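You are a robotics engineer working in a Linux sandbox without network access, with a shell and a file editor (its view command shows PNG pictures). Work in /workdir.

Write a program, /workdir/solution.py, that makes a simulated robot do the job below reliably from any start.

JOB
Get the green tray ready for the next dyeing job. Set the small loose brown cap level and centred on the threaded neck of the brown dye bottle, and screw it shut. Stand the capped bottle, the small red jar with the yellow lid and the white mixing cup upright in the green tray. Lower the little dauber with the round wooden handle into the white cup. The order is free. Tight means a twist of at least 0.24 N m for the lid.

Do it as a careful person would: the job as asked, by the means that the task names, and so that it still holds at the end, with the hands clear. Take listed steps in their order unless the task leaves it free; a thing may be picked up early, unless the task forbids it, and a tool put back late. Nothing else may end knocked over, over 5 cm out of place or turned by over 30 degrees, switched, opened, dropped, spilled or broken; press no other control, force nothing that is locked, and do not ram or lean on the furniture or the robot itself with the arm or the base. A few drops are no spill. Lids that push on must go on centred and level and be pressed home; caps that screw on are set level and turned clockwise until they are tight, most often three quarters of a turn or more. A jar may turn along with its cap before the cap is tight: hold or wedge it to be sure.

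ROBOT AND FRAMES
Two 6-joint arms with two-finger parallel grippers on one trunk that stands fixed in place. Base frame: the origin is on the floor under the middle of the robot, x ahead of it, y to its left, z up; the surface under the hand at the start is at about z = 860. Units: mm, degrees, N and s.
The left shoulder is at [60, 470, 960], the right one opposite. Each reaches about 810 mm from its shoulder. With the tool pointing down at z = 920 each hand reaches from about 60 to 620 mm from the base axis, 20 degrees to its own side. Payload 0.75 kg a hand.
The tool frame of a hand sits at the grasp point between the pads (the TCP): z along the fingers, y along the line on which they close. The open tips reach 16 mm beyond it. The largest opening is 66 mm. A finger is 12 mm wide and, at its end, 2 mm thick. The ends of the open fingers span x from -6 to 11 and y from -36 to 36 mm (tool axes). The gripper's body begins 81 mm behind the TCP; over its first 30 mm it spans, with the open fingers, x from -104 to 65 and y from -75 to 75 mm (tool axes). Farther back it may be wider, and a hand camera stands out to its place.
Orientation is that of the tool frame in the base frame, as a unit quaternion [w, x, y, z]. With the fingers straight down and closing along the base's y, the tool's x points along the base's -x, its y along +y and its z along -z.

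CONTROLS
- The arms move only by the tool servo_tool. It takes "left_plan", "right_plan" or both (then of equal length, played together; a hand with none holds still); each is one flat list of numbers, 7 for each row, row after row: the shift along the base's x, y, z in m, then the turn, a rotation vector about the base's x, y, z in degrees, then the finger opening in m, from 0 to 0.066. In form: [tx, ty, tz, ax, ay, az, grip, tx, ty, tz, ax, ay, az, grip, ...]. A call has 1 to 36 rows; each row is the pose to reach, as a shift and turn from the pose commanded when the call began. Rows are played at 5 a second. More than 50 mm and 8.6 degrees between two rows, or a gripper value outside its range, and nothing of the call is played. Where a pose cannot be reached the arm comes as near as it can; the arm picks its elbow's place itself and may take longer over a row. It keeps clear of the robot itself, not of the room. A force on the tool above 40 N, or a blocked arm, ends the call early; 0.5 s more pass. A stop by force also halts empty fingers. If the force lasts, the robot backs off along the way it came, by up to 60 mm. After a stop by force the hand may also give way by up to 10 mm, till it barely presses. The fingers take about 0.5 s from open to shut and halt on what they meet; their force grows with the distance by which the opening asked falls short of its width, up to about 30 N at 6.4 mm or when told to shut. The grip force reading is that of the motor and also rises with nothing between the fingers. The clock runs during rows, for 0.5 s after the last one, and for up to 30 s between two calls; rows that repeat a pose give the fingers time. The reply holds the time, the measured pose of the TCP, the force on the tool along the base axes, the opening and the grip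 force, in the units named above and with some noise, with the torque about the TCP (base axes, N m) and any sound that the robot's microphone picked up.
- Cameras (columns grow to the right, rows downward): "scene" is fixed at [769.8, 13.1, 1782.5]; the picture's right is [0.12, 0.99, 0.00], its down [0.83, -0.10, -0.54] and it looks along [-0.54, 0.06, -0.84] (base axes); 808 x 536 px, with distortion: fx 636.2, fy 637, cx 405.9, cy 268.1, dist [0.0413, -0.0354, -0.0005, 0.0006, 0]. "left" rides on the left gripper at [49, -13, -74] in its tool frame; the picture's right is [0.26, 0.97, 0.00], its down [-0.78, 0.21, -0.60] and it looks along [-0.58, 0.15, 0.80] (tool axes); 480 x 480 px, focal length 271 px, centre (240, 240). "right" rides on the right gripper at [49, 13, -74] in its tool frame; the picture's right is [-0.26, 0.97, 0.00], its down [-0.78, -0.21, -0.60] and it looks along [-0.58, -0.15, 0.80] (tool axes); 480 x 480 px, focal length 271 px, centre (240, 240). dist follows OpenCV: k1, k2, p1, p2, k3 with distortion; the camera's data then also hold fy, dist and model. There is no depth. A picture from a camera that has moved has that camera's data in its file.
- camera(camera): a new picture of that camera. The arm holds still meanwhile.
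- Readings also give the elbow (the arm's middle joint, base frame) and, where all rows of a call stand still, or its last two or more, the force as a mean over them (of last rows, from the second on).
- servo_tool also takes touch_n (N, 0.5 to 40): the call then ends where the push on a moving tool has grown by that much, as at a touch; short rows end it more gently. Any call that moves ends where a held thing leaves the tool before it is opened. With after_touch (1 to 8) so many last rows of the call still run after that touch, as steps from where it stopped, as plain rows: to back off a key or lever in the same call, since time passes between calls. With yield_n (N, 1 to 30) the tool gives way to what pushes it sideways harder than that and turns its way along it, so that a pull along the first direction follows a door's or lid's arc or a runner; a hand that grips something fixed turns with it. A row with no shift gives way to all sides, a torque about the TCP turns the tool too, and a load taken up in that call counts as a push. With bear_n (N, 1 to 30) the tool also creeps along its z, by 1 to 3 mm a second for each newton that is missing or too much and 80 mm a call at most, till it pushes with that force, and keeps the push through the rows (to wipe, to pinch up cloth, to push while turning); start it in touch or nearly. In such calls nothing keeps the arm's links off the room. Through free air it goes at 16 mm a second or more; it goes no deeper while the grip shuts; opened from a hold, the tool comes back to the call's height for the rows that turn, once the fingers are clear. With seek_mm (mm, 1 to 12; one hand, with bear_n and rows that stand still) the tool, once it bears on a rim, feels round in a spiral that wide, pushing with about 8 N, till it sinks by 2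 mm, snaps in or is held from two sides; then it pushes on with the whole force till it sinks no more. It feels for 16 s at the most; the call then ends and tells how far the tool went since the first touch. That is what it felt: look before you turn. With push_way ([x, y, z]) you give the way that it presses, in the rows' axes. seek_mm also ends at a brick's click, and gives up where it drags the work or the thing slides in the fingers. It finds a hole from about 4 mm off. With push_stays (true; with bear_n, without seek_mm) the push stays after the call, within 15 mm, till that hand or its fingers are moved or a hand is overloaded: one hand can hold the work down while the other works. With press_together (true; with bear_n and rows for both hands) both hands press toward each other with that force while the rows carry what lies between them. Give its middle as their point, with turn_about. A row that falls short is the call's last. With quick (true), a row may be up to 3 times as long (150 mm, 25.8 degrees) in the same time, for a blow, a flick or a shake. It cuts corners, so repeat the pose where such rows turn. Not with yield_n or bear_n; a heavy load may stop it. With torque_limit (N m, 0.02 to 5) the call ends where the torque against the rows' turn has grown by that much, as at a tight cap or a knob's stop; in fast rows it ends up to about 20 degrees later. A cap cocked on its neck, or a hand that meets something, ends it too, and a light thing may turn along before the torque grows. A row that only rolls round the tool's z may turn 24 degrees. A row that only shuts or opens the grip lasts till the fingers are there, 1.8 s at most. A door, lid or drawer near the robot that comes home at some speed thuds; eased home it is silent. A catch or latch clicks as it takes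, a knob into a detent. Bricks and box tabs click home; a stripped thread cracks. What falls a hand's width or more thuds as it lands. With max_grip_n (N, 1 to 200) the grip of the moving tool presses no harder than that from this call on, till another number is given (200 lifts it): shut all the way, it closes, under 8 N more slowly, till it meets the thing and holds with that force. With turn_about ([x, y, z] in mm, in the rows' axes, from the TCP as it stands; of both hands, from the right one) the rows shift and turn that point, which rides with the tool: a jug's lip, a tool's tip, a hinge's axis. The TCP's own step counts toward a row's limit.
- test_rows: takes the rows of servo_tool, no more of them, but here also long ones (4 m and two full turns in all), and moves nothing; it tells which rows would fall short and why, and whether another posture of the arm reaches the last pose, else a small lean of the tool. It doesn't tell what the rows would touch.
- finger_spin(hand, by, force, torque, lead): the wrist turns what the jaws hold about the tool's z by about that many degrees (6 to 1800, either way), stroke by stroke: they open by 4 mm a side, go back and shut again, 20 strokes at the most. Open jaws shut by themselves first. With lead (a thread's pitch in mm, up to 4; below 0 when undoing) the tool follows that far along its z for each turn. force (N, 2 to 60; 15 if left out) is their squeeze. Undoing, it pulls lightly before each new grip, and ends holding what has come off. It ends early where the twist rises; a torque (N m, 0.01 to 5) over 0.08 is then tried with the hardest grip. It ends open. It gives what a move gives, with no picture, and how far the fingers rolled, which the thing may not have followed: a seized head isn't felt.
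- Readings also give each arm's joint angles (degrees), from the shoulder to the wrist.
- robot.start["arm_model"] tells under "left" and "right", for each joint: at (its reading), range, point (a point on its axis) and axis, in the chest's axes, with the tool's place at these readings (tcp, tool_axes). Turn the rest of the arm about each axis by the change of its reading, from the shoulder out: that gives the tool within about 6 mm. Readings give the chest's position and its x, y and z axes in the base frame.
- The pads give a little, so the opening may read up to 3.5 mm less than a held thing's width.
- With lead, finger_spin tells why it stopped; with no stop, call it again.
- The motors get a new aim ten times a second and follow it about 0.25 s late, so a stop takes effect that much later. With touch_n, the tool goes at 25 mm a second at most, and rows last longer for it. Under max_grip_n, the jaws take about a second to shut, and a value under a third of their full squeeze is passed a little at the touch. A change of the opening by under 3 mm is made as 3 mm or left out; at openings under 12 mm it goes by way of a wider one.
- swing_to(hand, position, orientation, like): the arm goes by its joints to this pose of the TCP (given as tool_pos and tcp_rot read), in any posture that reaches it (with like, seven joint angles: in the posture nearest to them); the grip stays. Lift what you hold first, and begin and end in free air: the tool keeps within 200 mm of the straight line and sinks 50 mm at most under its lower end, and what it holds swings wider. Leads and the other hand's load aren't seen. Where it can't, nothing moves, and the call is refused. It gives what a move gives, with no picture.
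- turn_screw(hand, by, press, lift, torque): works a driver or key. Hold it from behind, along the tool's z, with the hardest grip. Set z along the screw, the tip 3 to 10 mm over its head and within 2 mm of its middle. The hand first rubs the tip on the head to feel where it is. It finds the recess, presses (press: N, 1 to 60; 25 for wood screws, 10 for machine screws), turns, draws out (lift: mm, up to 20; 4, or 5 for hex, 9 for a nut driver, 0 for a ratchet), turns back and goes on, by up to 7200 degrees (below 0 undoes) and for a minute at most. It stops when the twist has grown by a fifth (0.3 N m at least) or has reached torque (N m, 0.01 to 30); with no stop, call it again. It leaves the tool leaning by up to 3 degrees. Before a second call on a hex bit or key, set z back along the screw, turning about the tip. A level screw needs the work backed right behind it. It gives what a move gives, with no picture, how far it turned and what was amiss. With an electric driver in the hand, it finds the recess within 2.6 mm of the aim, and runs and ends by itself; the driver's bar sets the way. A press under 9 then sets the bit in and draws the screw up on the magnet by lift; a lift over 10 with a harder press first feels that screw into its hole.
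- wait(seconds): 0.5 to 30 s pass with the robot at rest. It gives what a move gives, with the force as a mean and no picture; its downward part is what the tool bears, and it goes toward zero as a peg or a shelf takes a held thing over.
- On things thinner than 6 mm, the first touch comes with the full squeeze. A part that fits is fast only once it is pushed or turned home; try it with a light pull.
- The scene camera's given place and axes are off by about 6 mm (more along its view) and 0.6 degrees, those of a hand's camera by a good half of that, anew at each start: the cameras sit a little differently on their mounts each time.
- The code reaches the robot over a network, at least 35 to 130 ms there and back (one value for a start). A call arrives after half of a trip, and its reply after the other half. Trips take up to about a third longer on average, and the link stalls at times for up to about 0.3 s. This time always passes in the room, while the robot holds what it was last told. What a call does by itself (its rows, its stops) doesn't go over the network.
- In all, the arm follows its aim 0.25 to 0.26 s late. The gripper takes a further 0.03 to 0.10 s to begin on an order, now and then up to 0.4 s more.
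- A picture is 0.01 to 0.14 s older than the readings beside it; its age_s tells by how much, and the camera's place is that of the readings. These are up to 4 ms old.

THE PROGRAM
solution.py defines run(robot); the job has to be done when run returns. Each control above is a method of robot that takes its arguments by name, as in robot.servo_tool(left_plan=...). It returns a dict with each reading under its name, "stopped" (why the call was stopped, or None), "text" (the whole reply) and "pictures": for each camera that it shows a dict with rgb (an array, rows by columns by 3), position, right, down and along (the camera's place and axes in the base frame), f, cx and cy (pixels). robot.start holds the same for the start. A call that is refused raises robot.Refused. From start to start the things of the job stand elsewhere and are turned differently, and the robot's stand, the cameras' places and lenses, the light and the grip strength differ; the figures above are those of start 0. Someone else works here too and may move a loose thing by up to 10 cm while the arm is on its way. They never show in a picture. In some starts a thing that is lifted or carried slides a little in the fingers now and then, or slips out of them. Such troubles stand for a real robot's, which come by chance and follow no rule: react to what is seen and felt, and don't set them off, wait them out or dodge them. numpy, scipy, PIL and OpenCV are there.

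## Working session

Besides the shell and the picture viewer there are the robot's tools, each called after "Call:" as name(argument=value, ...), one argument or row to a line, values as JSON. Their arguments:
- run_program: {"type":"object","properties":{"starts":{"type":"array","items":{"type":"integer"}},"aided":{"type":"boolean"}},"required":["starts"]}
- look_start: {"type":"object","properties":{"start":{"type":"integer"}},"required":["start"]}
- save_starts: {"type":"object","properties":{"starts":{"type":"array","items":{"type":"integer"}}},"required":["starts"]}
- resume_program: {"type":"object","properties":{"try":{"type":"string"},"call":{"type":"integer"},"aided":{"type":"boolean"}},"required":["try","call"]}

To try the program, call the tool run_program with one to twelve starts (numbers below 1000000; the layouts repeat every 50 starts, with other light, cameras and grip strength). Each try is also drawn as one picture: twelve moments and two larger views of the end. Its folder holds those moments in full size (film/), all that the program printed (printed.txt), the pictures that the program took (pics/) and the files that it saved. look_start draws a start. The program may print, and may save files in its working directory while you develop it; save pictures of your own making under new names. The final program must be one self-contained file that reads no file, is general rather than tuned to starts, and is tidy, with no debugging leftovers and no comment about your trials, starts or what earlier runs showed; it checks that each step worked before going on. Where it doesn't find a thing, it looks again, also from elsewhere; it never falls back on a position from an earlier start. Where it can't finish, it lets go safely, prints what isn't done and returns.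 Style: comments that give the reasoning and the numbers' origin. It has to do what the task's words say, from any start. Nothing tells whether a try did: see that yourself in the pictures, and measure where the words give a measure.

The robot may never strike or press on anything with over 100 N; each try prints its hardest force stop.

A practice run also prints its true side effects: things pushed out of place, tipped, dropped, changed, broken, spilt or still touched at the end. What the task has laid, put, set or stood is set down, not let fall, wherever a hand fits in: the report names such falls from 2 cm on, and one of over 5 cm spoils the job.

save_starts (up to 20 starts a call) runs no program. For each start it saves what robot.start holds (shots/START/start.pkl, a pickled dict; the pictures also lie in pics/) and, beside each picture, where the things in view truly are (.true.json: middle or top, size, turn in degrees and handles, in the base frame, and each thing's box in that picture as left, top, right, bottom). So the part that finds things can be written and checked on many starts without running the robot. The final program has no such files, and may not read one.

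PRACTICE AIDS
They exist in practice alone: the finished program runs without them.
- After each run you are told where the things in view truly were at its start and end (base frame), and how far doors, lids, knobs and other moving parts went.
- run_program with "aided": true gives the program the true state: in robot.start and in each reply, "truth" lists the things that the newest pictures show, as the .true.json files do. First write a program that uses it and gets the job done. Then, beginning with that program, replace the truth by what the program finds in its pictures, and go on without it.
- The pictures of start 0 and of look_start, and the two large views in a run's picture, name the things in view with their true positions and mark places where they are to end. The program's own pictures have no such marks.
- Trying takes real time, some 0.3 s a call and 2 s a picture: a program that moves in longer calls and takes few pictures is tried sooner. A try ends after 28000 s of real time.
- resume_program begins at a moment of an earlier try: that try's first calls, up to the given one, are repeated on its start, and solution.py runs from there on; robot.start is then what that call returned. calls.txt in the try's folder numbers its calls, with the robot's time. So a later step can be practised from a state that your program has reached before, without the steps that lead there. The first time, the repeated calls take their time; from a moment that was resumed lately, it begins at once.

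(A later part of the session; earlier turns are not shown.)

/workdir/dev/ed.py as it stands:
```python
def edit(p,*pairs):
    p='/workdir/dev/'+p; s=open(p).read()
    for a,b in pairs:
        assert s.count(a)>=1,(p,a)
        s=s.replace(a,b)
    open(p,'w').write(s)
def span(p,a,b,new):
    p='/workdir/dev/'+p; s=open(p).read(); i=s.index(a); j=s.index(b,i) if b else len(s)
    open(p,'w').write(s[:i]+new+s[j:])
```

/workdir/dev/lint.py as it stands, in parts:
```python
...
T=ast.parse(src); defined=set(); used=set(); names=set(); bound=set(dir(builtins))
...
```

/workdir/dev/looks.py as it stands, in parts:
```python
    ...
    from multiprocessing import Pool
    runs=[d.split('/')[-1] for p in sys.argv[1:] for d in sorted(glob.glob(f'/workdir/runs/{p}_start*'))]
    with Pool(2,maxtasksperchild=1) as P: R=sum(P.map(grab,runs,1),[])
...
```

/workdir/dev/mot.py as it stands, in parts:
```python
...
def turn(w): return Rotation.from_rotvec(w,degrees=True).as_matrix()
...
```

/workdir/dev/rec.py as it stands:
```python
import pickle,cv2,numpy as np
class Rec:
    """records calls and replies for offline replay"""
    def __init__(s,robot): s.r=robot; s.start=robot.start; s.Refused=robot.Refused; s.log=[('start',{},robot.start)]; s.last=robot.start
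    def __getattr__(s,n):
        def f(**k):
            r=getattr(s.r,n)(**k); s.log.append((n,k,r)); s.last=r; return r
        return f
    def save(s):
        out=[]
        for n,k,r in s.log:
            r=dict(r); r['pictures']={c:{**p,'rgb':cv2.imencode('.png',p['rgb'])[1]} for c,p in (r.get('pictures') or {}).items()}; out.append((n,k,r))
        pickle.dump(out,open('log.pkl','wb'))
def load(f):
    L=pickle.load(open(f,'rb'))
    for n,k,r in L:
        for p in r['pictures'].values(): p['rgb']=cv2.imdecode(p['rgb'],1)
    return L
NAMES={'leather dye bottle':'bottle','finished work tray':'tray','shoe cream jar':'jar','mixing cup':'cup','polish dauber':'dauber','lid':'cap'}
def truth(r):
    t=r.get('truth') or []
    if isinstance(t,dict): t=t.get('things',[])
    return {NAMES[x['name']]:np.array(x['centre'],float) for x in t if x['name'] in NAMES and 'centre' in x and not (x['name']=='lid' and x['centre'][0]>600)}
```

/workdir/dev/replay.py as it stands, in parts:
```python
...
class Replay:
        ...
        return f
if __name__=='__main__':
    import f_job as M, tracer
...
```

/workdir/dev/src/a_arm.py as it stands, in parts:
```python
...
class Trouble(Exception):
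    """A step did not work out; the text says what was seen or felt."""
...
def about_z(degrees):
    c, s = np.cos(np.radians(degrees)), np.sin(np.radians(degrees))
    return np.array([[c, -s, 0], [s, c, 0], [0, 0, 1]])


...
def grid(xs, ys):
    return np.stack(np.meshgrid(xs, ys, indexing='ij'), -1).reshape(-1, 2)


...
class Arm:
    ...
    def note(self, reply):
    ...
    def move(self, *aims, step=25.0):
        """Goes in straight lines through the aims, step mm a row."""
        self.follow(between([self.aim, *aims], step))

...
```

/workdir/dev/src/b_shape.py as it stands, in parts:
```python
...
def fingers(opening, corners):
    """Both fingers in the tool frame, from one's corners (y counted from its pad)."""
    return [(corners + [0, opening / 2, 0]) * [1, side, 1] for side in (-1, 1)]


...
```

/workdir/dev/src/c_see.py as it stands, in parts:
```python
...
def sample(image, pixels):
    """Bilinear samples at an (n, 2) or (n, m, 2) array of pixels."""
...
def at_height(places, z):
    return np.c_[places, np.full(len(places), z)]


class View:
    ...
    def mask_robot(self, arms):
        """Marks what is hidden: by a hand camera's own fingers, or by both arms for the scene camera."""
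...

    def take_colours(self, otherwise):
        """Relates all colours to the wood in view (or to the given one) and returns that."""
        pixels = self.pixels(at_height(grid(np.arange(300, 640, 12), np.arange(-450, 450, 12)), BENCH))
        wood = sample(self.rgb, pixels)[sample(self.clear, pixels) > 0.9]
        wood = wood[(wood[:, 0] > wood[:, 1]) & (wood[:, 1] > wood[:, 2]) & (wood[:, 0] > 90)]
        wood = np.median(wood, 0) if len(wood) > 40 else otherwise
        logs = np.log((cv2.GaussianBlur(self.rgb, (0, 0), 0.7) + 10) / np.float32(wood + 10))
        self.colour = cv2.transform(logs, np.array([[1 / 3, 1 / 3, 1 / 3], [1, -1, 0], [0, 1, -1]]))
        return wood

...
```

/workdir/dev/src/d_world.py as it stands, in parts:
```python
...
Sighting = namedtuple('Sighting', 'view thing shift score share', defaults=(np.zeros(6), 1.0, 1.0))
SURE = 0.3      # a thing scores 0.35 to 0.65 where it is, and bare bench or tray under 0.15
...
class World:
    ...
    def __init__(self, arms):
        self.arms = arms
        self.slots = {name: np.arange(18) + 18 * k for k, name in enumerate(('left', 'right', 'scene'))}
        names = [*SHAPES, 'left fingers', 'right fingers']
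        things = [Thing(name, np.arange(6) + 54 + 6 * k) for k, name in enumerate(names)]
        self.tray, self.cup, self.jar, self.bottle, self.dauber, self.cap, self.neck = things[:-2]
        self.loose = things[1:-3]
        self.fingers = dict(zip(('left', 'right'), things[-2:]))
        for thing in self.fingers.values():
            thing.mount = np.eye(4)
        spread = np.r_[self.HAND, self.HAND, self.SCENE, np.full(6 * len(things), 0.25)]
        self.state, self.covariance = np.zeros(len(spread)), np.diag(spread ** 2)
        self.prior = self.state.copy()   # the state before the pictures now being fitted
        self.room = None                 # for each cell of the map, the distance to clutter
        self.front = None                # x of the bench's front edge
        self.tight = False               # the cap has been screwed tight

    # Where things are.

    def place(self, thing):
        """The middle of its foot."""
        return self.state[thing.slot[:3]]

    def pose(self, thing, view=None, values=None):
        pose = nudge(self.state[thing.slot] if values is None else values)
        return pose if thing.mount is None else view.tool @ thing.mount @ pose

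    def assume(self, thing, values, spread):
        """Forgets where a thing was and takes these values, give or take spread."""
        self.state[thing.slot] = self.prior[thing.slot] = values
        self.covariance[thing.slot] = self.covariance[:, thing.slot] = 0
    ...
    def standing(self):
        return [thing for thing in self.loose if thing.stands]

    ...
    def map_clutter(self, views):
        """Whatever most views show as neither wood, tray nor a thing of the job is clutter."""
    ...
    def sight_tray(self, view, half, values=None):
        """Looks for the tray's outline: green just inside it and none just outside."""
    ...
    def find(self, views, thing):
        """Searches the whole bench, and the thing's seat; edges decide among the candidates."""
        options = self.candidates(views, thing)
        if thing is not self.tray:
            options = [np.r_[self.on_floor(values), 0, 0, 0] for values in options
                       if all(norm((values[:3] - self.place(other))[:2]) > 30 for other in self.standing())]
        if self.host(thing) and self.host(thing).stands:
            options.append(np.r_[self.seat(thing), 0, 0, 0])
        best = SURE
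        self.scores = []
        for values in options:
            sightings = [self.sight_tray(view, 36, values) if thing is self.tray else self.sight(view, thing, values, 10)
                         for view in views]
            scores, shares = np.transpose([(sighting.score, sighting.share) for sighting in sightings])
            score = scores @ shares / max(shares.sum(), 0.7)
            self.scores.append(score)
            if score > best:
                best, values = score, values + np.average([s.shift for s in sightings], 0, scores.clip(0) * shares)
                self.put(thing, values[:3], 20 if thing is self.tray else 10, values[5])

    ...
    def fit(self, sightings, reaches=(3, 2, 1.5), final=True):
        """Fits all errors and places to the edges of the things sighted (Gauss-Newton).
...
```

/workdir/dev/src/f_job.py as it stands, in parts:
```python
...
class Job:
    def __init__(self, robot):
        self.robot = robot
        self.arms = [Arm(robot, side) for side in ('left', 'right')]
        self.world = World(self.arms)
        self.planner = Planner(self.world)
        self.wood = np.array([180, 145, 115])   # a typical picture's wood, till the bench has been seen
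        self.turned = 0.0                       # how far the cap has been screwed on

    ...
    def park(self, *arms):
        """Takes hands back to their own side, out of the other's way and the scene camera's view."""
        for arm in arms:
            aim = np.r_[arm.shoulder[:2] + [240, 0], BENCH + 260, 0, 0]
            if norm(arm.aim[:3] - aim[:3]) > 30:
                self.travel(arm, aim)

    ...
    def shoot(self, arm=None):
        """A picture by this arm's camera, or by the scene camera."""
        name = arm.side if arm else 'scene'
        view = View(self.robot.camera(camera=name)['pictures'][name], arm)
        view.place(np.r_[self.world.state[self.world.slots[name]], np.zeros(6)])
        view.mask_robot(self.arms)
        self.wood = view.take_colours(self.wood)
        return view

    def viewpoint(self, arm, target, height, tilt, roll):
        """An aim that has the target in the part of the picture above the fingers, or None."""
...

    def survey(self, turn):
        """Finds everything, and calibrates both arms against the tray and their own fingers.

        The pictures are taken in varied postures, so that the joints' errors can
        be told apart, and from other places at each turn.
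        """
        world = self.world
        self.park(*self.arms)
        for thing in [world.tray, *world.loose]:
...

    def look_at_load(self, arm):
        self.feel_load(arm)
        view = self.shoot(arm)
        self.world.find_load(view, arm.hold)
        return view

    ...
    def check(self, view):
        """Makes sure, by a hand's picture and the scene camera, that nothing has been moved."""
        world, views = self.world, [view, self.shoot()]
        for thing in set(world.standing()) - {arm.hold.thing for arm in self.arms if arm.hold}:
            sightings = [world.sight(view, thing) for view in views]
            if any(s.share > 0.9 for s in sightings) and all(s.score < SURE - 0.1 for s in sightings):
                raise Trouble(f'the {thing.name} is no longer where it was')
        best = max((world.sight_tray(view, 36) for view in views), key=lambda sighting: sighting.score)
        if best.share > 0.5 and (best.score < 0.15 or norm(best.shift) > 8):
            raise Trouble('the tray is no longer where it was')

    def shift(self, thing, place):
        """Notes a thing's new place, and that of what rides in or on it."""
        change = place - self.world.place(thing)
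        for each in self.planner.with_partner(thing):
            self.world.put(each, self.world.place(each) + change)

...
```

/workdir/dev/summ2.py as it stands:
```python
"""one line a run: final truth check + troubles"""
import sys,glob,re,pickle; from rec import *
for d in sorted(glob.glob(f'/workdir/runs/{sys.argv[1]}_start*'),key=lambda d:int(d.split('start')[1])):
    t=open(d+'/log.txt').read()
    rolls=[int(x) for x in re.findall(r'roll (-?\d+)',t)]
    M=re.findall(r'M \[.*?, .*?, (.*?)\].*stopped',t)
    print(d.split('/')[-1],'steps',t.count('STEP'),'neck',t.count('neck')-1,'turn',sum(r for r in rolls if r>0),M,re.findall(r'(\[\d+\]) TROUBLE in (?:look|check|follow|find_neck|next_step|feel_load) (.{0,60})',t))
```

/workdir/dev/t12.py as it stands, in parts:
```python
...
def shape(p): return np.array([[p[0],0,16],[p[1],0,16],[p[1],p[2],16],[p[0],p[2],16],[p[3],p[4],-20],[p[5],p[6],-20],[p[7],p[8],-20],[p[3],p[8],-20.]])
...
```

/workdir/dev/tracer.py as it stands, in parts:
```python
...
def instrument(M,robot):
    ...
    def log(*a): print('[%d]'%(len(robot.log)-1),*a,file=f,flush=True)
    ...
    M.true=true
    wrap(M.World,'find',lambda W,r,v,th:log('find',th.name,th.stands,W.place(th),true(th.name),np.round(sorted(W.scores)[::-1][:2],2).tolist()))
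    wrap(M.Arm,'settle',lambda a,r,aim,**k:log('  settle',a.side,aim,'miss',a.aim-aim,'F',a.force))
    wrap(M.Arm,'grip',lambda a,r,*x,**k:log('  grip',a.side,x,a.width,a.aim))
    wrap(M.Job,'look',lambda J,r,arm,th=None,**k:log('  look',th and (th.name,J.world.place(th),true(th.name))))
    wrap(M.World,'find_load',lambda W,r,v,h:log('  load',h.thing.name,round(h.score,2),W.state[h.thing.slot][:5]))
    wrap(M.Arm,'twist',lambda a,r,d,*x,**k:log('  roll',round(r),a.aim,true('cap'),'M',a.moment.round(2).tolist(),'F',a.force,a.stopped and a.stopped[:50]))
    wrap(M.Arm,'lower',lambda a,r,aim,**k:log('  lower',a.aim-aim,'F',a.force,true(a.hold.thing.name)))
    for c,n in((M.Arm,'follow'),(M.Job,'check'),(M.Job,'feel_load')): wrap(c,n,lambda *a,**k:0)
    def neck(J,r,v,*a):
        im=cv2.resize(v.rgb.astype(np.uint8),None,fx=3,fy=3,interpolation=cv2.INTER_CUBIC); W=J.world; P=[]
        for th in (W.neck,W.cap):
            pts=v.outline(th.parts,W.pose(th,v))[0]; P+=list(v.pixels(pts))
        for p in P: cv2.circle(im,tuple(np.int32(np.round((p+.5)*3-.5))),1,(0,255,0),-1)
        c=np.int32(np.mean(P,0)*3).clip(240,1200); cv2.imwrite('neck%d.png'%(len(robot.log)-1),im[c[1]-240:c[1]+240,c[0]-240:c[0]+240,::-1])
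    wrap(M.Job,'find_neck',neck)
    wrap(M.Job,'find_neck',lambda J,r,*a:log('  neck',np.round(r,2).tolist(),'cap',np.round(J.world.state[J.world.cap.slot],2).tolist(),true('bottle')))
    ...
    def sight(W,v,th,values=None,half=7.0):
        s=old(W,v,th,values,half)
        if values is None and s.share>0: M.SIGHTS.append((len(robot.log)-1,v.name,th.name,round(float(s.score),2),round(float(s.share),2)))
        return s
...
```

```bash
cd /workdir/dev; cat > /tmp/e.py <<'E'
from ed import *
span('src/c_see.py','    def take_colours(','        wood = wood[(wood[:, 0] > wood','''    def take_colours(self, front, otherwise):
        """Relates all colours to the wood in view (or to the given one) and returns that."""
        pixels = grid(*[np.arange(4, size, 8) for size in self.clear.shape[::-1]])
        rays = at_height((pixels - self.centre) / self.focal, 1) @ self.camera[:3, :3].T
        hits = self.camera[:3, 3] + rays * (BENCH - self.camera[2, 3]) / np.minimum(rays[:, 2:], -1e-3)
        on_bench = (hits[:, 0] > front + 10) & (hits[:, 0] < 640) & (abs(hits[:, 1]) < 520)
        wood = sample(self.rgb, pixels)[on_bench & (sample(self.clear, pixels) > 0.9)]
''')
span('src/d_world.py','        spread = np.r_[self.HAND','    # Where things are.','''        self.tight = False               # the cap has been screwed tight
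        self.forget()

    def forget(self):
        """Drops all that pictures have told, so that no mistake is handed on."""
        things = [self.tray, *self.loose, self.neck, *self.fingers.values()]
        spread = np.r_[self.HAND, self.HAND, self.SCENE, np.full(6 * len(things), 0.25)]
        self.state, self.covariance = np.zeros(len(spread)), np.diag(spread ** 2)
        self.prior = self.state.copy()   # the state before the pictures now being fitted
        self.room = None                 # for each cell of the map, the distance to clutter
        self.front = 290.0               # x of the bench's front edge: at most this, till it is seen
        for thing in things:
            thing.stands = False

''')
edit('src/f_job.py',
("""        self.wood = np.array([180, 145, 115])   # a typical picture's wood, till the bench has been seen
""","""        # Each camera's last sight of the bench's wood; a typical colour till then.
        self.wood = dict.fromkeys(('left', 'right', 'scene'), np.array([180, 145, 115]))
        self.alarms = []    # things that were missed, and where
"""),
("self.turned = 0.0                       # how","self.turned = 0.0   # how"),
("self.wood = view.take_colours(self.wood)","self.wood[name] = view.take_colours(self.world.front, self.wood[name])"))
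span('src/f_job.py','    def survey(','    def look_at_load(','''    def tour(self, turn):
        """Pictures by all cameras, from other places at each turn.

        The postures are varied so that the joints' errors can be told apart.
        """
        world, views = self.world, [self.shoot()]
        world.find(views, world.tray)
        middle = world.place(world.tray) if world.tray.stands else np.array([430, -100, BENCH])
        middle = middle + min(turn, 1) * about_z(137.5 * turn) @ [40, 0, 0]
        for arm in self.arms:
            arm.opening = WIDE
            for back, out, height, tilt, roll in ((60, 250, 320, 0, 0), (60, 0, 320, 0, 0), (0, 0, 270, 0, 80),
                                                  (0, 0, 220, 20, 0), (0, 0, 270, 0, -80)):
                aim = self.viewpoint(arm, middle + [-back, out * np.sign(arm.shoulder[1]), 0], height, tilt, roll)
                if aim is not None:
                    arm.move(aim, step=35)
                    views.append(self.shoot(arm))
            self.park(arm)
        return views

    def calibrate(self, views):
        """Fits the errors of arms and cameras to the tray and to each hand's own fingers."""
        world = self.world
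        world.find(views, world.tray)
        # Before calibration the tray may appear 60 mm off in a hand's picture.
        sightings = [sighting for view in views if world.tray.stands
                     and (sighting := world.sight_tray(view, 60)).score > 0.15]
        if not set(self.arms) <= {sighting.view.arm for sighting in sightings}:
            raise Trouble('the tray is not seen by both hands')
        world.fit(sightings, (12, 6, 3), final=False)
        sightings = [Sighting(sighting.view, world.tray) for sighting in sightings]
        sightings += [Sighting(view, world.fingers[view.name]) for view in views if view.arm]
        world.fit(sightings, (10, 6, 3, 2), final=False)
        for view in views:
            view.mask_robot(self.arms)
        for arm in self.arms:
            if max(world.sight_tray(view, 1).score for view in views if view.arm is arm) < 0.6:
                raise Trouble(f"the {arm.side} hand's pictures do not fit the tray")
        return sightings

    def survey(self, turn):
        """Finds everything afresh."""
        world = self.world
        self.park(*self.arms)
        world.forget()
        views = self.tour(turn)
        sightings = self.calibrate(views)
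        for thing in world.loose:
            world.find(views, thing)
        sightings += [sighting for view, thing in product(views, world.standing())
                      if (sighting := world.sight(view, thing)).score > SURE]
        world.fit(sightings)
        world.map_clutter(views)
        for thing in world.loose:
            if not thing.stands:
                raise Trouble(f'the {thing.name} is not found')

    def expect(self, thing, score):
        """Raises the alarm if a thing scores too little where it should be.

        If a survey has since found it at that very place, the picture was to
        blame, and the bar is lowered.
        """
        place = self.world.place(thing)
        false = sum(other is thing and norm(place - there) < 10 for other, there in self.alarms)
        if score < 0.22 - 0.12 * false:
            self.alarms.append((thing, place))
            raise Trouble(f'the {thing.name} is not seen where it should be')

    def look(self, arm, thing, measure=True):
        """Makes sure that a thing stands where it is thought to, and measures its place anew."""
        view = self.look_at_load(arm) if arm.hold else self.shoot(arm)
        sighting = self.world.sight(view, thing, half=7 if measure else 4)
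        self.expect(thing, sighting.score)
        if measure and sighting.score > 0.15:
            self.shift(thing, self.world.place(thing))
            self.world.fit([sighting])
        return view

''')
span('src/f_job.py','        for thing in set(world.standing())','    def shift(','''        held = [arm.hold.thing for arm in self.arms if arm.hold]
        for thing in [thing for thing in world.standing() if thing not in held]:
            sightings = [world.sight(view, thing) for view in views]
            if any(sighting.share > 0.9 for sighting in sightings):
                self.expect(thing, max(sighting.score for sighting in sightings))
        best = max((world.sight_tray(view, 36) for view in views), key=lambda sighting: sighting.score)
        if best.share > 0.5:
            self.expect(world.tray, best.score * (norm(best.shift) < 8))

''')
edit('src/d_world.py',("""        best = SURE
        self.scores = []
""","""        best, thing.stands = SURE, False
        self.scores = []
"""))
edit('tracer.py',("(M.Job,'feel_load'))","(M.Job,'feel_load'),(M.Job,'survey'),(M.Job,'tighten'),(M.Job,'seat'))"))
edit('summ2.py',("look|check|follow|find_neck|next_step|feel_load","look|check|follow|survey|tighten|next_step|feel_load"))
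E
PYTHONPATH=. python3 /tmp/e.py; python3 lint.py
cat > t22.py <<'E'
"""re-runs every logged survey from its pictures"""
from replay import *
import f_job as M, sys, glob, time
np.set_printoptions(precision=1,suppress=True)
def surveys(run):
    L=load(f'/workdir/runs/{run}/log.pkl'); r=Replay.__new__(Replay); r.start=L[0][2]; J=M.Job(r); W=J.world; out=[]; i=0
    ends=[int(l[1:l.index(']')]) for l in open(f'/workdir/runs/{run}/log.txt') if 'find cup' in l]
    for e in ends:
        s=max(i for i in range(e) if L[i][0]=='camera' and L[i][1]['camera']=='scene'); W.forget(); views=[]; T={}
        for i in range(1,e+1):
            n,k,x=L[i]
            if n!='camera':
                for a in J.arms: a.note(x)
            elif i>=s:
                r.camera=lambda camera:x; views.append(J.shoot(next((a for a in J.arms if a.side==k['camera']),None))); T.update(truth(x))
        J.park=lambda *a:0; J.tour=lambda t:views; t=time.time(); sc={}; of=W.find
        def find(v,th): of(v,th); sc[th.name]=sorted(W.scores)[::-1][:2]
        W.find=find
        try: J.survey(0); msg=''
        except M.Trouble as tr: msg=str(tr)
        del W.find
        out.append('%s@%d '%(run,e)+' '.join('%s %.0f (%.2f %.2f)'%(th.name[:3],np.linalg.norm((W.place(th)-T[th.name])[:2]),*sc.get(th.name,(0,0))) for th in [W.tray]+W.loose if th.name in T)+' fit %s %.0fs %s'%([round(float(max(W.sight_tray(v,1).score for v in views if v.arm is a)),2) for a in J.arms],time.time()-t,msg))
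        if len(out)>=int(os.environ.get('N',2)): break
    return '\n'.join(out)
if __name__=='__main__':
    from multiprocessing import Pool
    runs=[d.split('/')[-1] for p in sys.argv[1:] for d in sorted(glob.glob(f'/workdir/runs/{p}'))]
    with Pool(2,maxtasksperchild=1) as P:
        for o in P.imap(surveys,runs): print(o,flush=True)
E
time python3 t22.py '020_*' 017_start2 017_start5
```

```text
attr? set() name? set()
unused set() long [824, 1369]
020_start10@25 tra 3 (0.89 0.88) cup 4 (0.62 0.20) jar 3 (0.50 0.25) bot 2 (0.41 0.16) dau 3 (0.49 0.16) cap 2 (0.57 0.20) fit [1.0, 1.0] 24s 
020_start11@25 tra 6 (0.74 0.74) cup 8 (0.56 0.28) jar 6 (0.48 0.27) bot 6 (0.45 0.21) dau 7 (0.51 0.10) cap 6 (0.58 0.19) fit [0.96, 0.98] 27s 
020_start11@110 tra 7 (0.72 0.51) cup 9 (0.56 0.27) jar 8 (0.54 0.24) bot 6 (0.45 0.22) dau 7 (0.51 0.21) cap 7 (0.58 0.20) fit [0.95, 0.94] 38s 
020_start12@25 tra 2 (0.67 0.66) cup 1 (0.58 0.33) jar 2 (0.51 0.30) bot 2 (0.44 0.20) dau 1 (0.51 0.17) cap 1 (0.59 0.20) fit [1.0, 1.0] 21s 
020_start13@25 tra 2 (0.80 0.79) cup 2 (0.61 0.31) jar 1 (0.52 0.30) bot 1 (0.46 0.23) dau 1 (0.50 0.16) cap 1 (0.60 0.19) fit [1.0, 1.0] 26s 
020_start6@25 tra 2 (0.75 0.75) cup 2 (0.59 0.24) jar 1 (0.49 0.29) bot 1 (0.42 0.27) dau 1 (0.50 0.10) cap 0 (0.61 0.22) fit [0.99, 0.96] 23s 
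020_start6@53 tra 2 (0.63 0.36) cup 2 (0.58 0.31) jar 1 (0.50 0.27) bot 1 (0.43 0.26) dau 2 (0.51 0.15) cap 1 (0.61 0.18) fit [0.87, 0.82] 29s 
020_start8@25 tra 4 (0.83 0.79) cup 3 (0.56 0.25) jar 6 (0.52 0.29) bot 5 (0.45 0.18) dau 3 (0.51 0.17) cap 3 (0.60 0.19) fit [1.0, 1.0] 18s 
017_start2@33 tra 3 (0.85 0.84) cup 2 (0.60 0.29) jar 3 (0.51 0.30) bot 3 (0.47 0.22) dau 2 (0.51 0.09) cap 2 (0.59 0.19) fit [1.0, 1.0] 25s 
017_start2@233 tra 4 (0.71 0.70) cup 3 (0.51 0.20) jar 2 (0.49 0.28) bot 3 (0.38 0.23) dau 5 (0.40 0.19) cap 2 (0.60 0.18) fit [0.87, 0.87] 27s 
017_start5@33 tra 3 (0.79 0.40) cup 3 (0.61 0.30) jar 4 (0.46 0.29) bot 4 (0.45 0.19) dau 4 (0.52 0.08) cap 4 (0.57 0.15) fit [1.0, 1.0] 26s 
017_start5@69 tra 3 (0.76 0.75) cup 3 (0.62 0.31) jar 4 (0.47 0.28) bot 4 (0.44 0.17) dau 4 (0.50 0.08) cap 4 (0.54 0.19) fit [1.0, 0.99] 21s 
real	2m47.387s
user	3m55.676s
sys	0m7.307s
```

```bash
cd /workdir; ls; ls dev dev/src; wc -l dev/src/*.py; cat solution.py; cat dev/devrun.py; ls runs | tail -20
```

```text
dev
pics
runs
shots
solution.py
start0
dev:
__pycache__
ba.pkl
ba.py
cal.pkl
cal2.pkl
calx.pkl
devrun.py
dump.py
ed.py
kin.py
lint.py
loads.py
loadtest.py
looks.pkl
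looks.py
looks2.py
m0.png
m12.png
m18.png
m6.png
mont.py
mot.py
o1.txt
o2.txt
off.py
offs.pkl
pick.py
rec.py
replay.py
show.sh
shp.py
shp2.py
src
summ.py
summ2.py
t1.py
t10.py
t11.py
t12.py
t13.py
t14.py
t15.py
t16.py
t17.py
t18.py
t19.py
t2.py
t20.py
t21.py
t22.py
t3.py
t4.py
t5.py
t6.py
t7.py
t8.py
t9.py
tracer.py
v.png
vis.py
x1.py

dev/src:
__pycache__
a_arm.py
b_shape.py
c_see.py
d_world.py
e_plan.py
f_job.py
  276 dev/src/a_arm.py
   87 dev/src/b_shape.py
  195 dev/src/c_see.py
  328 dev/src/d_world.py
  250 dev/src/e_plan.py
  365 dev/src/f_job.py
 1501 total
import sys; sys.path.insert(0,'/workdir/dev'); sys.path.insert(0,'/workdir/dev/src')
from devrun import run
import json,traceback
import f_job as M
from tracer import instrument
from rec import *
class Hybrid(Rec):
    """replays an earlier log up to a call, then goes live"""
    def __init__(s,robot,f,call):
        Rec.__init__(s,robot); s.old=load(f'/workdir/runs/{f}/log.pkl')[:call+1]; s.start=s.old[0][2]; s.log=s.old[:1]
    def __getattr__(s,n):
        live=Rec.__getattr__(s,n)
        def f(**k):
            i=len(s.log)
            if i>=len(s.old): return live(**k)
            assert s.old[i][0]==n,(i,n); s.log.append(s.old[i]); return s.old[i][2]
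        return f
def run(robot):
    if 'arm_model' in robot.start and robot.start['time_s']<0.01: robot=Rec(robot)
    else: robot=Hybrid(robot,*open('/workdir/dev/resume.txt').read().split()[:1],int(open('/workdir/dev/resume.txt').read().split()[1]))
    log=instrument(M,robot)
    try:
        if hasattr(M,'run'): M.run(robot)
        else: job=M.Job(robot); job.survey(0); job.work()
    except M.Trouble as t: print(t)
    except Exception: print(traceback.format_exc()[-600:])
    finally: robot.save(); pickle.dump(M.LOADS,open('loads.pkl','wb')); open('sights.txt','w').write(repr(M.SIGHTS))
015_start7
016_start0
016_start5
016_start7
016_start9
017_start1
017_start2
017_start5
017_start9
018_start9
019_start3
019_start4
019_start5
019_start9
020_start10
020_start11
020_start12
020_start13
020_start6
020_start8
```

```bash
cd /workdir; cat dev/src/a_arm.py dev/src/b_shape.py
```

```text
import numpy as np
import cv2
from numpy.linalg import inv, norm
from scipy.spatial.transform import Rotation

BENCH = 860.0       # height of the bench top (task sheet)
WIDE = 66.0         # largest finger opening (task sheet)
UP = np.array([0.0, 0.0, 1.0])


class Trouble(Exception):
    """A step did not work out; the text says what was seen or felt."""


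# ---------------------------------------------------------------- geometry

def frame(position, rotation=np.eye(3)):
    pose = np.eye(4)
    pose[:3, :3], pose[:3, 3] = rotation, position
    return pose


def nudge(change):
    """The pose of a small change: a shift, then a rotation vector in degrees."""
    return frame(change[:3], cv2.Rodrigues(np.radians(change[3:6]))[0])


def about_z(degrees):
    c, s = np.cos(np.radians(degrees)), np.sin(np.radians(degrees))
    return np.array([[c, -s, 0], [s, c, 0], [0, 0, 1]])


def about_y(degrees):
    c, s = np.cos(np.radians(degrees)), np.sin(np.radians(degrees))
    return np.array([[c, 0, s], [0, 1, 0], [-s, 0, c]])


def carry(pose, points):
    return points @ pose[:3, :3].T + pose[:3, 3]


def angle(y, x):
    return np.degrees(np.arctan2(y, x))


def grid(xs, ys):
    return np.stack(np.meshgrid(xs, ys, indexing='ij'), -1).reshape(-1, 2)


def square(half, step):
    """Offsets on a square grid around zero."""
    ticks = np.arange(-round(half / step), round(half / step) + 1) * step
    return grid(ticks, ticks)


# -------------------------------------------------------------------- arms

class Arm:
    """One arm. It is sent to aims: [x, y, z, tilt, roll] of the true TCP.

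    The tool always stays in the upright plane through the shoulder. Tilt 0 is
    straight down and 90 level, away from the shoulder; roll is about the tool.
    """

    # The upper arm is cranked: its line from shoulder to elbow runs 60 mm
    # aside in 300 mm (arm model).
    CRANK = 11.31
    # Measured friction: how far each joint trails its command, in degrees.
    TRAIL = np.array([0.1, 1.0, 0.55, 0.25, 0.3, 0.1])
    # A wrist bent by less than this is singular: the arm balks at such rows.
    STRAIGHT = 3.5

    def __init__(self, robot, side):
        self.robot, self.side = robot, side
        model = robot.start['arm_model'][side]
        points = np.array(model['point'] + [model['tcp']])[[1, 3, 5, 7]]
        self.shoulder = points[0] + robot.start['chest position']
        self.links = norm(np.diff(points, axis=0), axis=1)
        # One arm is the other's mirror image, so its twisting joints count backwards.
        up = np.sign(model['axis'][0][2])
        self.signs = np.array([up, 1, 1, up, 1, up])
        self.errors = np.zeros(12)   # true minus read: six joint angles, then the pose of the arm's foot
        self.opening = WIDE
        self.hold = None    # how it grips something, if it does
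        self.note(robot.start)
        self.sent = self.read[:3, :3]   # the orientation last commanded
        self.camera = inv(self.read) @ camera_frame(robot.start['pictures'][side])

    def note(self, reply):
        def reading(name):
            return np.array(reply[f'{self.side}_{name}'], float)
        turn = Rotation.from_quat(np.roll(reading('tcp_rot'), -1))
        self.read = frame(reading('tool_pos'), turn.as_matrix())
        self.joints = np.delete(reading('joint angles'), 2) * self.signs
        self.width = float(reading('width'))
        self.elbow = reading('elbow')
        self.force, self.moment = reading('ft_force'), reading('moment')
        # A row that falls short ends the call too, but only the text says so.
        self.stopped = reply.get('stopped') or next(
            (line for line in reply.get('text', '').splitlines() if 'out of reach' in line), None)

    def forward(self, joints):
        upper = about_z(joints[0]) @ about_y(joints[1] + self.CRANK)
        fore = upper @ about_y(joints[2] - self.CRANK)
        tool = fore @ about_z(joints[3]) @ about_y(joints[4]) @ about_z(joints[5])
        return frame(self.shoulder + self.links @ [upper[:, 2], fore[:, 2], tool[:, 2]], tool)

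    def stand(self, errors):
        """From the arm's own idea of the room to the true room."""
        return frame(self.shoulder) @ nudge(errors[6:]) @ frame(-self.shoulder)

    def truly(self, joints, read, errors):
        """Where the tool is when it is read at this pose, given the arm's errors."""
        return self.stand(errors) @ self.forward(joints + errors[:6]) @ inv(self.forward(joints)) @ read

    def heading(self, point):
        return angle(point[1] - self.shoulder[1], point[0] - self.shoulder[0])

    def pose_at(self, aim):
        return frame(aim[:3], about_z(self.heading(aim)) @ about_y(180 - aim[3]) @ about_z(aim[4]))

    def wrist_at(self, aim):
        """From the shoulder to the wrist: outwards and upwards."""
        tilt = np.radians(aim[3])
        return np.array([norm(aim[:2] - self.shoulder[:2]) - self.links[2] * np.sin(tilt),
                         aim[2] - self.shoulder[2] + self.links[2] * np.cos(tilt)])

    def joints_at(self, aim):
        wrist = self.wrist_at(aim)
        a, b = self.links[:2]
        bend = np.arccos(np.clip((wrist @ wrist - a * a - b * b) / (2 * a * b), -1, 1))
        lean = angle(*wrist) - angle(b * np.sin(bend), a + b * np.cos(bend))
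        bend = np.degrees(bend)
        return np.array([self.heading(aim), lean - self.CRANK, bend + self.CRANK,
                         0, 180 - aim[3] - lean - bend, aim[4]])

    def reaches(self, aim):
        """Is the aim well inside the joints' ranges (arm model)?

        With the wrist over 580 mm out the elbow is so straight that its
        friction alone reads as the 40 N that stop a move.
        """
        wrist, joints = self.wrist_at(aim), self.joints_at(aim)
        return wrist[0] > 100 and norm(wrist) < 580 and joints[1] < 66 and -100 < joints[4] < 120

    def within_reach(self, aim):
        """The aim with as much more tilt as it takes to reach it."""
        leaning = [aim + [0, 0, 0, more, 0] for more in range(0, 80, 3)]
        return next(filter(self.reaches, leaning), aim)

    @property
    def pose(self):
        return self.truly(self.joints, self.read, self.errors)

    @property
    def aim(self):
        own = inv(self.stand(self.errors)) @ self.pose
        way = own[:3, 2] @ about_z(self.heading(own[:3, 3]))
        return np.r_[self.pose[:3, 3], angle(way[0], -way[2]), self.roll_of(own)]

    def roll_of(self, pose):
        across = about_z(self.heading(pose[:3, 3]))[:, 1] @ pose[:3, :3]
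        return angle(across[0], across[1])

    def play(self, poses, **options):
        """Sends one row for each pose, as the change from the pose now read.

        The command leads the reading by what the arm sags. That lead goes along
        with the arm but not with the roll, or a rolling hand would wobble.
        """
        rows = []
        for pose in poses:
            roll = about_z(self.roll_of(pose) - self.roll_of(self.read))
            wanted = pose[:3, :3] @ roll.T @ self.read[:3, :3].T @ self.sent @ roll
            rows += [*(pose[:3, 3] - self.read[:3, 3]) / 1000,
                     *Rotation.from_matrix(wanted @ self.sent.T).as_rotvec(degrees=True), self.opening / 1000]
        try:
            self.note(self.robot.servo_tool(**{self.side + '_plan': [float(v) for v in rows]}, **options))
        except self.robot.Refused as refusal:
            raise Trouble(f'the {self.side} arm refused a move: {refusal}') from None
        self.sent = self.read[:3, :3] if self.stopped else wanted

    def joint_path(self, aims):
        """The joints for each row. The wrist jumps over its straight posture in a single one."""
        def extend(joints):
            # A row may turn by 8.6 degrees, and the lead for friction takes up to 3 of them.
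            turn = Rotation.from_matrix((inv(self.forward(path[-1])) @ self.forward(joints))[:3, :3])
            path.extend(np.linspace(path[-1], joints, int(np.degrees(turn.magnitude()) / 5.5) + 2)[1:])
        own, path = inv(self.stand(self.errors)), [self.joints]
        for aim in aims:
            joints = self.joints_at(np.r_[carry(own, aim[:3]), aim[3:]]) - self.errors[:6]
            least = np.copysign(self.STRAIGHT, joints[4])
            if least * path[-1][4] < 0:
                extend(np.r_[joints[:4], -least, joints[5]])
                path.append(np.r_[joints[:4], least, joints[5]])
            joints[4] = max(joints[4], least, key=abs)
            extend(joints)
        return path[1:]

    def follow(self, aims):
        """Runs through closely spaced aims.

        Each joint is led by most of what it trails (all of it would overshoot).
        The last row takes the lead back, so every call starts unstrained.
        """
        path = self.joint_path(aims)
        for first in range(0, len(path), 30):
            poses, lead, mark = [], np.zeros(6), self.joints
            for joints in path[first:first + 30]:
                moving = abs(joints - mark) > 0.1   # the readings' step
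                lead = np.where(moving, 0.8 * self.TRAIL * np.sign(joints - mark), lead)
                mark = np.where(moving, joints, mark)
                poses.append(self.forward(joints + lead))
            self.play(poses + poses[-1:] * 2 + [self.forward(joints)])
            if self.stopped:
                raise Trouble(f'the {self.side} arm did not arrive: {self.stopped}')

    def move(self, *aims, step=25.0):
        """Goes in straight lines through the aims, step mm a row."""
        self.follow(between([self.aim, *aims], step))

    def settle(self, aim, aside=1.5, height=2.5):
        """Corrects until the TCP is that near the aim; each move scatters by about 1 mm."""
        for _ in range(8):
            miss = self.aim - aim
            if norm(miss[:2]) < aside and abs(miss[2]) < height and norm(miss[3:]) < 1.5:
                return
            self.move(aim, step=10)

    def lower(self, aim, step=4.0):
        """Goes down step by step till the tool lags by 5 mm, or is at the aim.

        The joints are springs of 1 to 3 N/mm, so that lag is a gentle push; it
        tells of a touch more surely than the force, which is full of friction.
        """
        lag = 0.0
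        for _ in range(60):
            height = self.aim[2]
            if height < aim[2] + 1 or lag > 5:
                break
            self.move(np.r_[aim[:2], height - step, aim[3:]], step=step / 2)
            lag = max(0.0, lag + step - (height - self.aim[2]) - 0.5)

    def twist(self, degrees, pitch=0.0, **options):
        """Turns the wrist alone, sinking by pitch mm a turn; returns how far it got.

        At 6 degrees a row a stop on torque overshoots by only a tenth of a N m or two.
        """
        start, turns = self.joints[5], np.linspace(0, degrees, int(abs(degrees) / 6) + 2)[1:]
        self.play([frame(-UP * pitch * turn / 360) @ self.read @ frame(np.zeros(3), about_z(turn))
                   for turn in turns], **options)
        return self.joints[5] - start

    def holds(self):
        """Is the opening that of the thing? The pads give by up to 3.5 mm (task sheet)."""
        width = self.hold.grasp.width
        return abs(self.width - width) < min(4.5, 0.6 * width)

    def grip(self, opening, force=200):
        self.opening = opening
        self.play([self.read] * 2, max_grip_n=force)


def between(aims, step):
    """Aims along straight lines, at most step mm and step / 5 degrees apart."""
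    path = []
    for start, end in zip(aims, aims[1:]):
        change = end - start
        count = int(np.ceil(max(norm(change[:3]), 5 * norm(change[3:]), 0.1) / step))
        path += [start + change * (k + 1) / count for k in range(count)]
    return path


def camera_frame(picture):
    axes = np.transpose([picture['right'], picture['down'], picture['along']])
    return frame(picture['position'], Rotation.from_matrix(axes).as_matrix())
from a_arm import *
# ------------------------------------------------------- shapes and colours

def lathe(*rings):
    """Points on rings of (radius, height) around the z axis."""
    turn = np.linspace(0, 2 * np.pi, 40, endpoint=False)
    return np.vstack([np.c_[r * np.cos(turn), r * np.sin(turn), np.full(40, z)] for r, z in rings])


def rounded_box(*rings):
    """Points on rectangles of (half width, half length, height) with 6 mm corners."""
    corner = lathe((6, 0))
    return np.vstack([corner + np.sign(corner + 1e-9) * [a - 6, b - 6, 0] + z * UP for a, b, z in rings])


def block(low, high):
    """Points through a box, at most 25 mm apart."""
    ticks = [np.linspace(a, b, int((b - a) // 25) + 2) for a, b in zip(low, high)]
    return np.stack(np.meshgrid(*ticks), -1).reshape(-1, 3)


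def fingers(opening, corners):
    """Both fingers in the tool frame, from one's corners (y counted from its pad)."""
    return [(corners + [0, opening / 2, 0]) * [1, side, 1] for side in (-1, 1)]


# All sizes are measured in the cameras' pictures. A finger is a wedge: its last
# 36 mm serve to calibrate the camera, and its whole bulk hides part of the room.
FINGER_END = np.array([[-1.3, 0, 16], [8.8, 0, 16], [8.8, 1.7, 16], [-1.3, 1.7, 16],
                       [-13.7, 3.4, -20], [14, 2, -20], [15.9, 18, -20], [-13.7, 18, -20]])
FINGER_BULK = np.array([[-3, -1, 17], [10, -1, 17], [10, 3, 17], [-3, 3, 17],
                        [-30, 5, -62], [22, 3, -62], [26, 40, -62], [-30, 40, -62.0]])

# For keeping clear: points along a finger, and the body (task sheet), camera and wrist.
FINGER = np.vstack([np.linspace(FINGER_END[:4], FINGER_END[4:], 4),
                    np.linspace(FINGER_END[4:], FINGER_BULK[4:], 4)]).reshape(-1, 3)
BODY = np.vstack([block((-104, -75, -111), (65, 75, -81)), block((35, -35, -81), (70, 35, -62)),
                  block((-45, -45, -230), (45, 45, -135))])


def hand(opening):
    return np.vstack([BODY, *fingers(opening, FINGER)])


# A thing is a stack of convex parts, each with the colours it may show. Parts
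# without colours are mere lines, on a rim or on clear glass: they hide nothing.
COLLAR = [(lathe((14.9, 111.2), (14.9, 112)), ()), (lathe((12.4, 112.8)), ())]
SHAPES = {
    'tray': [(rounded_box((61.2, 126.5, 0), (64.8, 129.2, 25)), ('green',))],
    'cup': [(lathe((27.8, 0), (36, 75)), ('white',)), (lathe((33.5, 75.1)), ())],
    'jar': [(lathe((23.8, 0), (25.8, 4), (25.8, 43), (24.2, 49.3)), ('red', 'paper')),
            (lathe((25.2, 49.3), (25.2, 56.3), (21.6, 60)), ('yellow',))],
    'bottle': [(lathe((24.3, 2), (24.3, 18.4)), ('dye',)),
               (lathe((26.3, 18.4), (26.3, 71.6)), ('paper', 'dye')),
               (lathe((26.3, 71.6), (26.3, 85.2)), ('brown', 'dye', 'glass')),
               *COLLAR],
    'dauber': [(lathe((18.3, 0), (18.3, 16.3)), ('felt',)),
               (lathe((10.8, 16.3), (10.8, 66.3), (7.2, 70)), ('beech',))],
    'cap': [(lathe((14.9, 0), (14.9, 15.5)), ('brown',)), (lathe((14.7, 15.6)), ('plum',))],
    'neck': COLLAR,
}

# Of the dauber in the cup only the top of the handle shows.
KNOB = [(lathe((10.8, 52), (10.8, 66.3), (7.2, 70)), ('beech',))]
CUP_FLOOR = 7.0     # thickness of the cup's floor
TRAY_FLOOR = 3.0
TRAY_INSIDE = np.array([57.0, 122.0])   # half width and half length
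NECK_TOP = 128.0
PITCH = 4.0         # of the thread, mm a turn
CAP_SHUT = 116.0    # height of the cap's rim on the shut bottle

# Colours are taken relative to the bench's wood, which cancels exposure and
# cast: log brightness, log red/green, log green/blue. Each material lies near a
# line from its lit to its shaded colour; the last entry is the scatter about it.
COLOURS = {
    'bench': ((0.25, -0.02, -0.04), (-0.6, 0.06, 0.1), (0.15, 0.035, 0.045)),
    'white': ((0.6, -0.22, -0.22), (-0.4, -0.12, -0.1), (0.15, 0.05, 0.05)),
    'paper': ((0.45, -0.15, -0.14), (-0.4, -0.07, -0.05), (0.15, 0.04, 0.045)),
    'red': ((-0.1, 0.4, 0.0), (-1.7, 1.3, 0.6), (0.3, 0.18, 0.25)),
    'yellow': ((0.5, -0.12, -0.08), (-0.8, 0.17, 1.35), (0.13, 0.06, 0.12)),
    'felt': ((-0.4, -0.02, -0.1), (-1.4, 0.17, 0.08), (0.15, 0.06, 0.07)),
    'beech': ((0.3, 0.03, 0.02), (-1.2, 0.27, 0.95), (0.15, 0.045, 0.1)),
    'brown': ((-0.8, 0.26, 0.25), (-1.8, 0.48, 0.9), (0.2, 0.07, 0.16)),
    'plum': ((0.2, -0.03, -0.19), (-0.9, 0.4, 0.13), (0.15, 0.05, 0.06)),
    'dye': ((-0.6, 0.04, 0.12), (-1.5, 0.08, 0.35), (0.2, 0.06, 0.1)),
    'glass': ((-0.3, -0.03, -0.02), (-1.0, 0.02, 0.1), (0.15, 0.05, 0.07)),
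}
```

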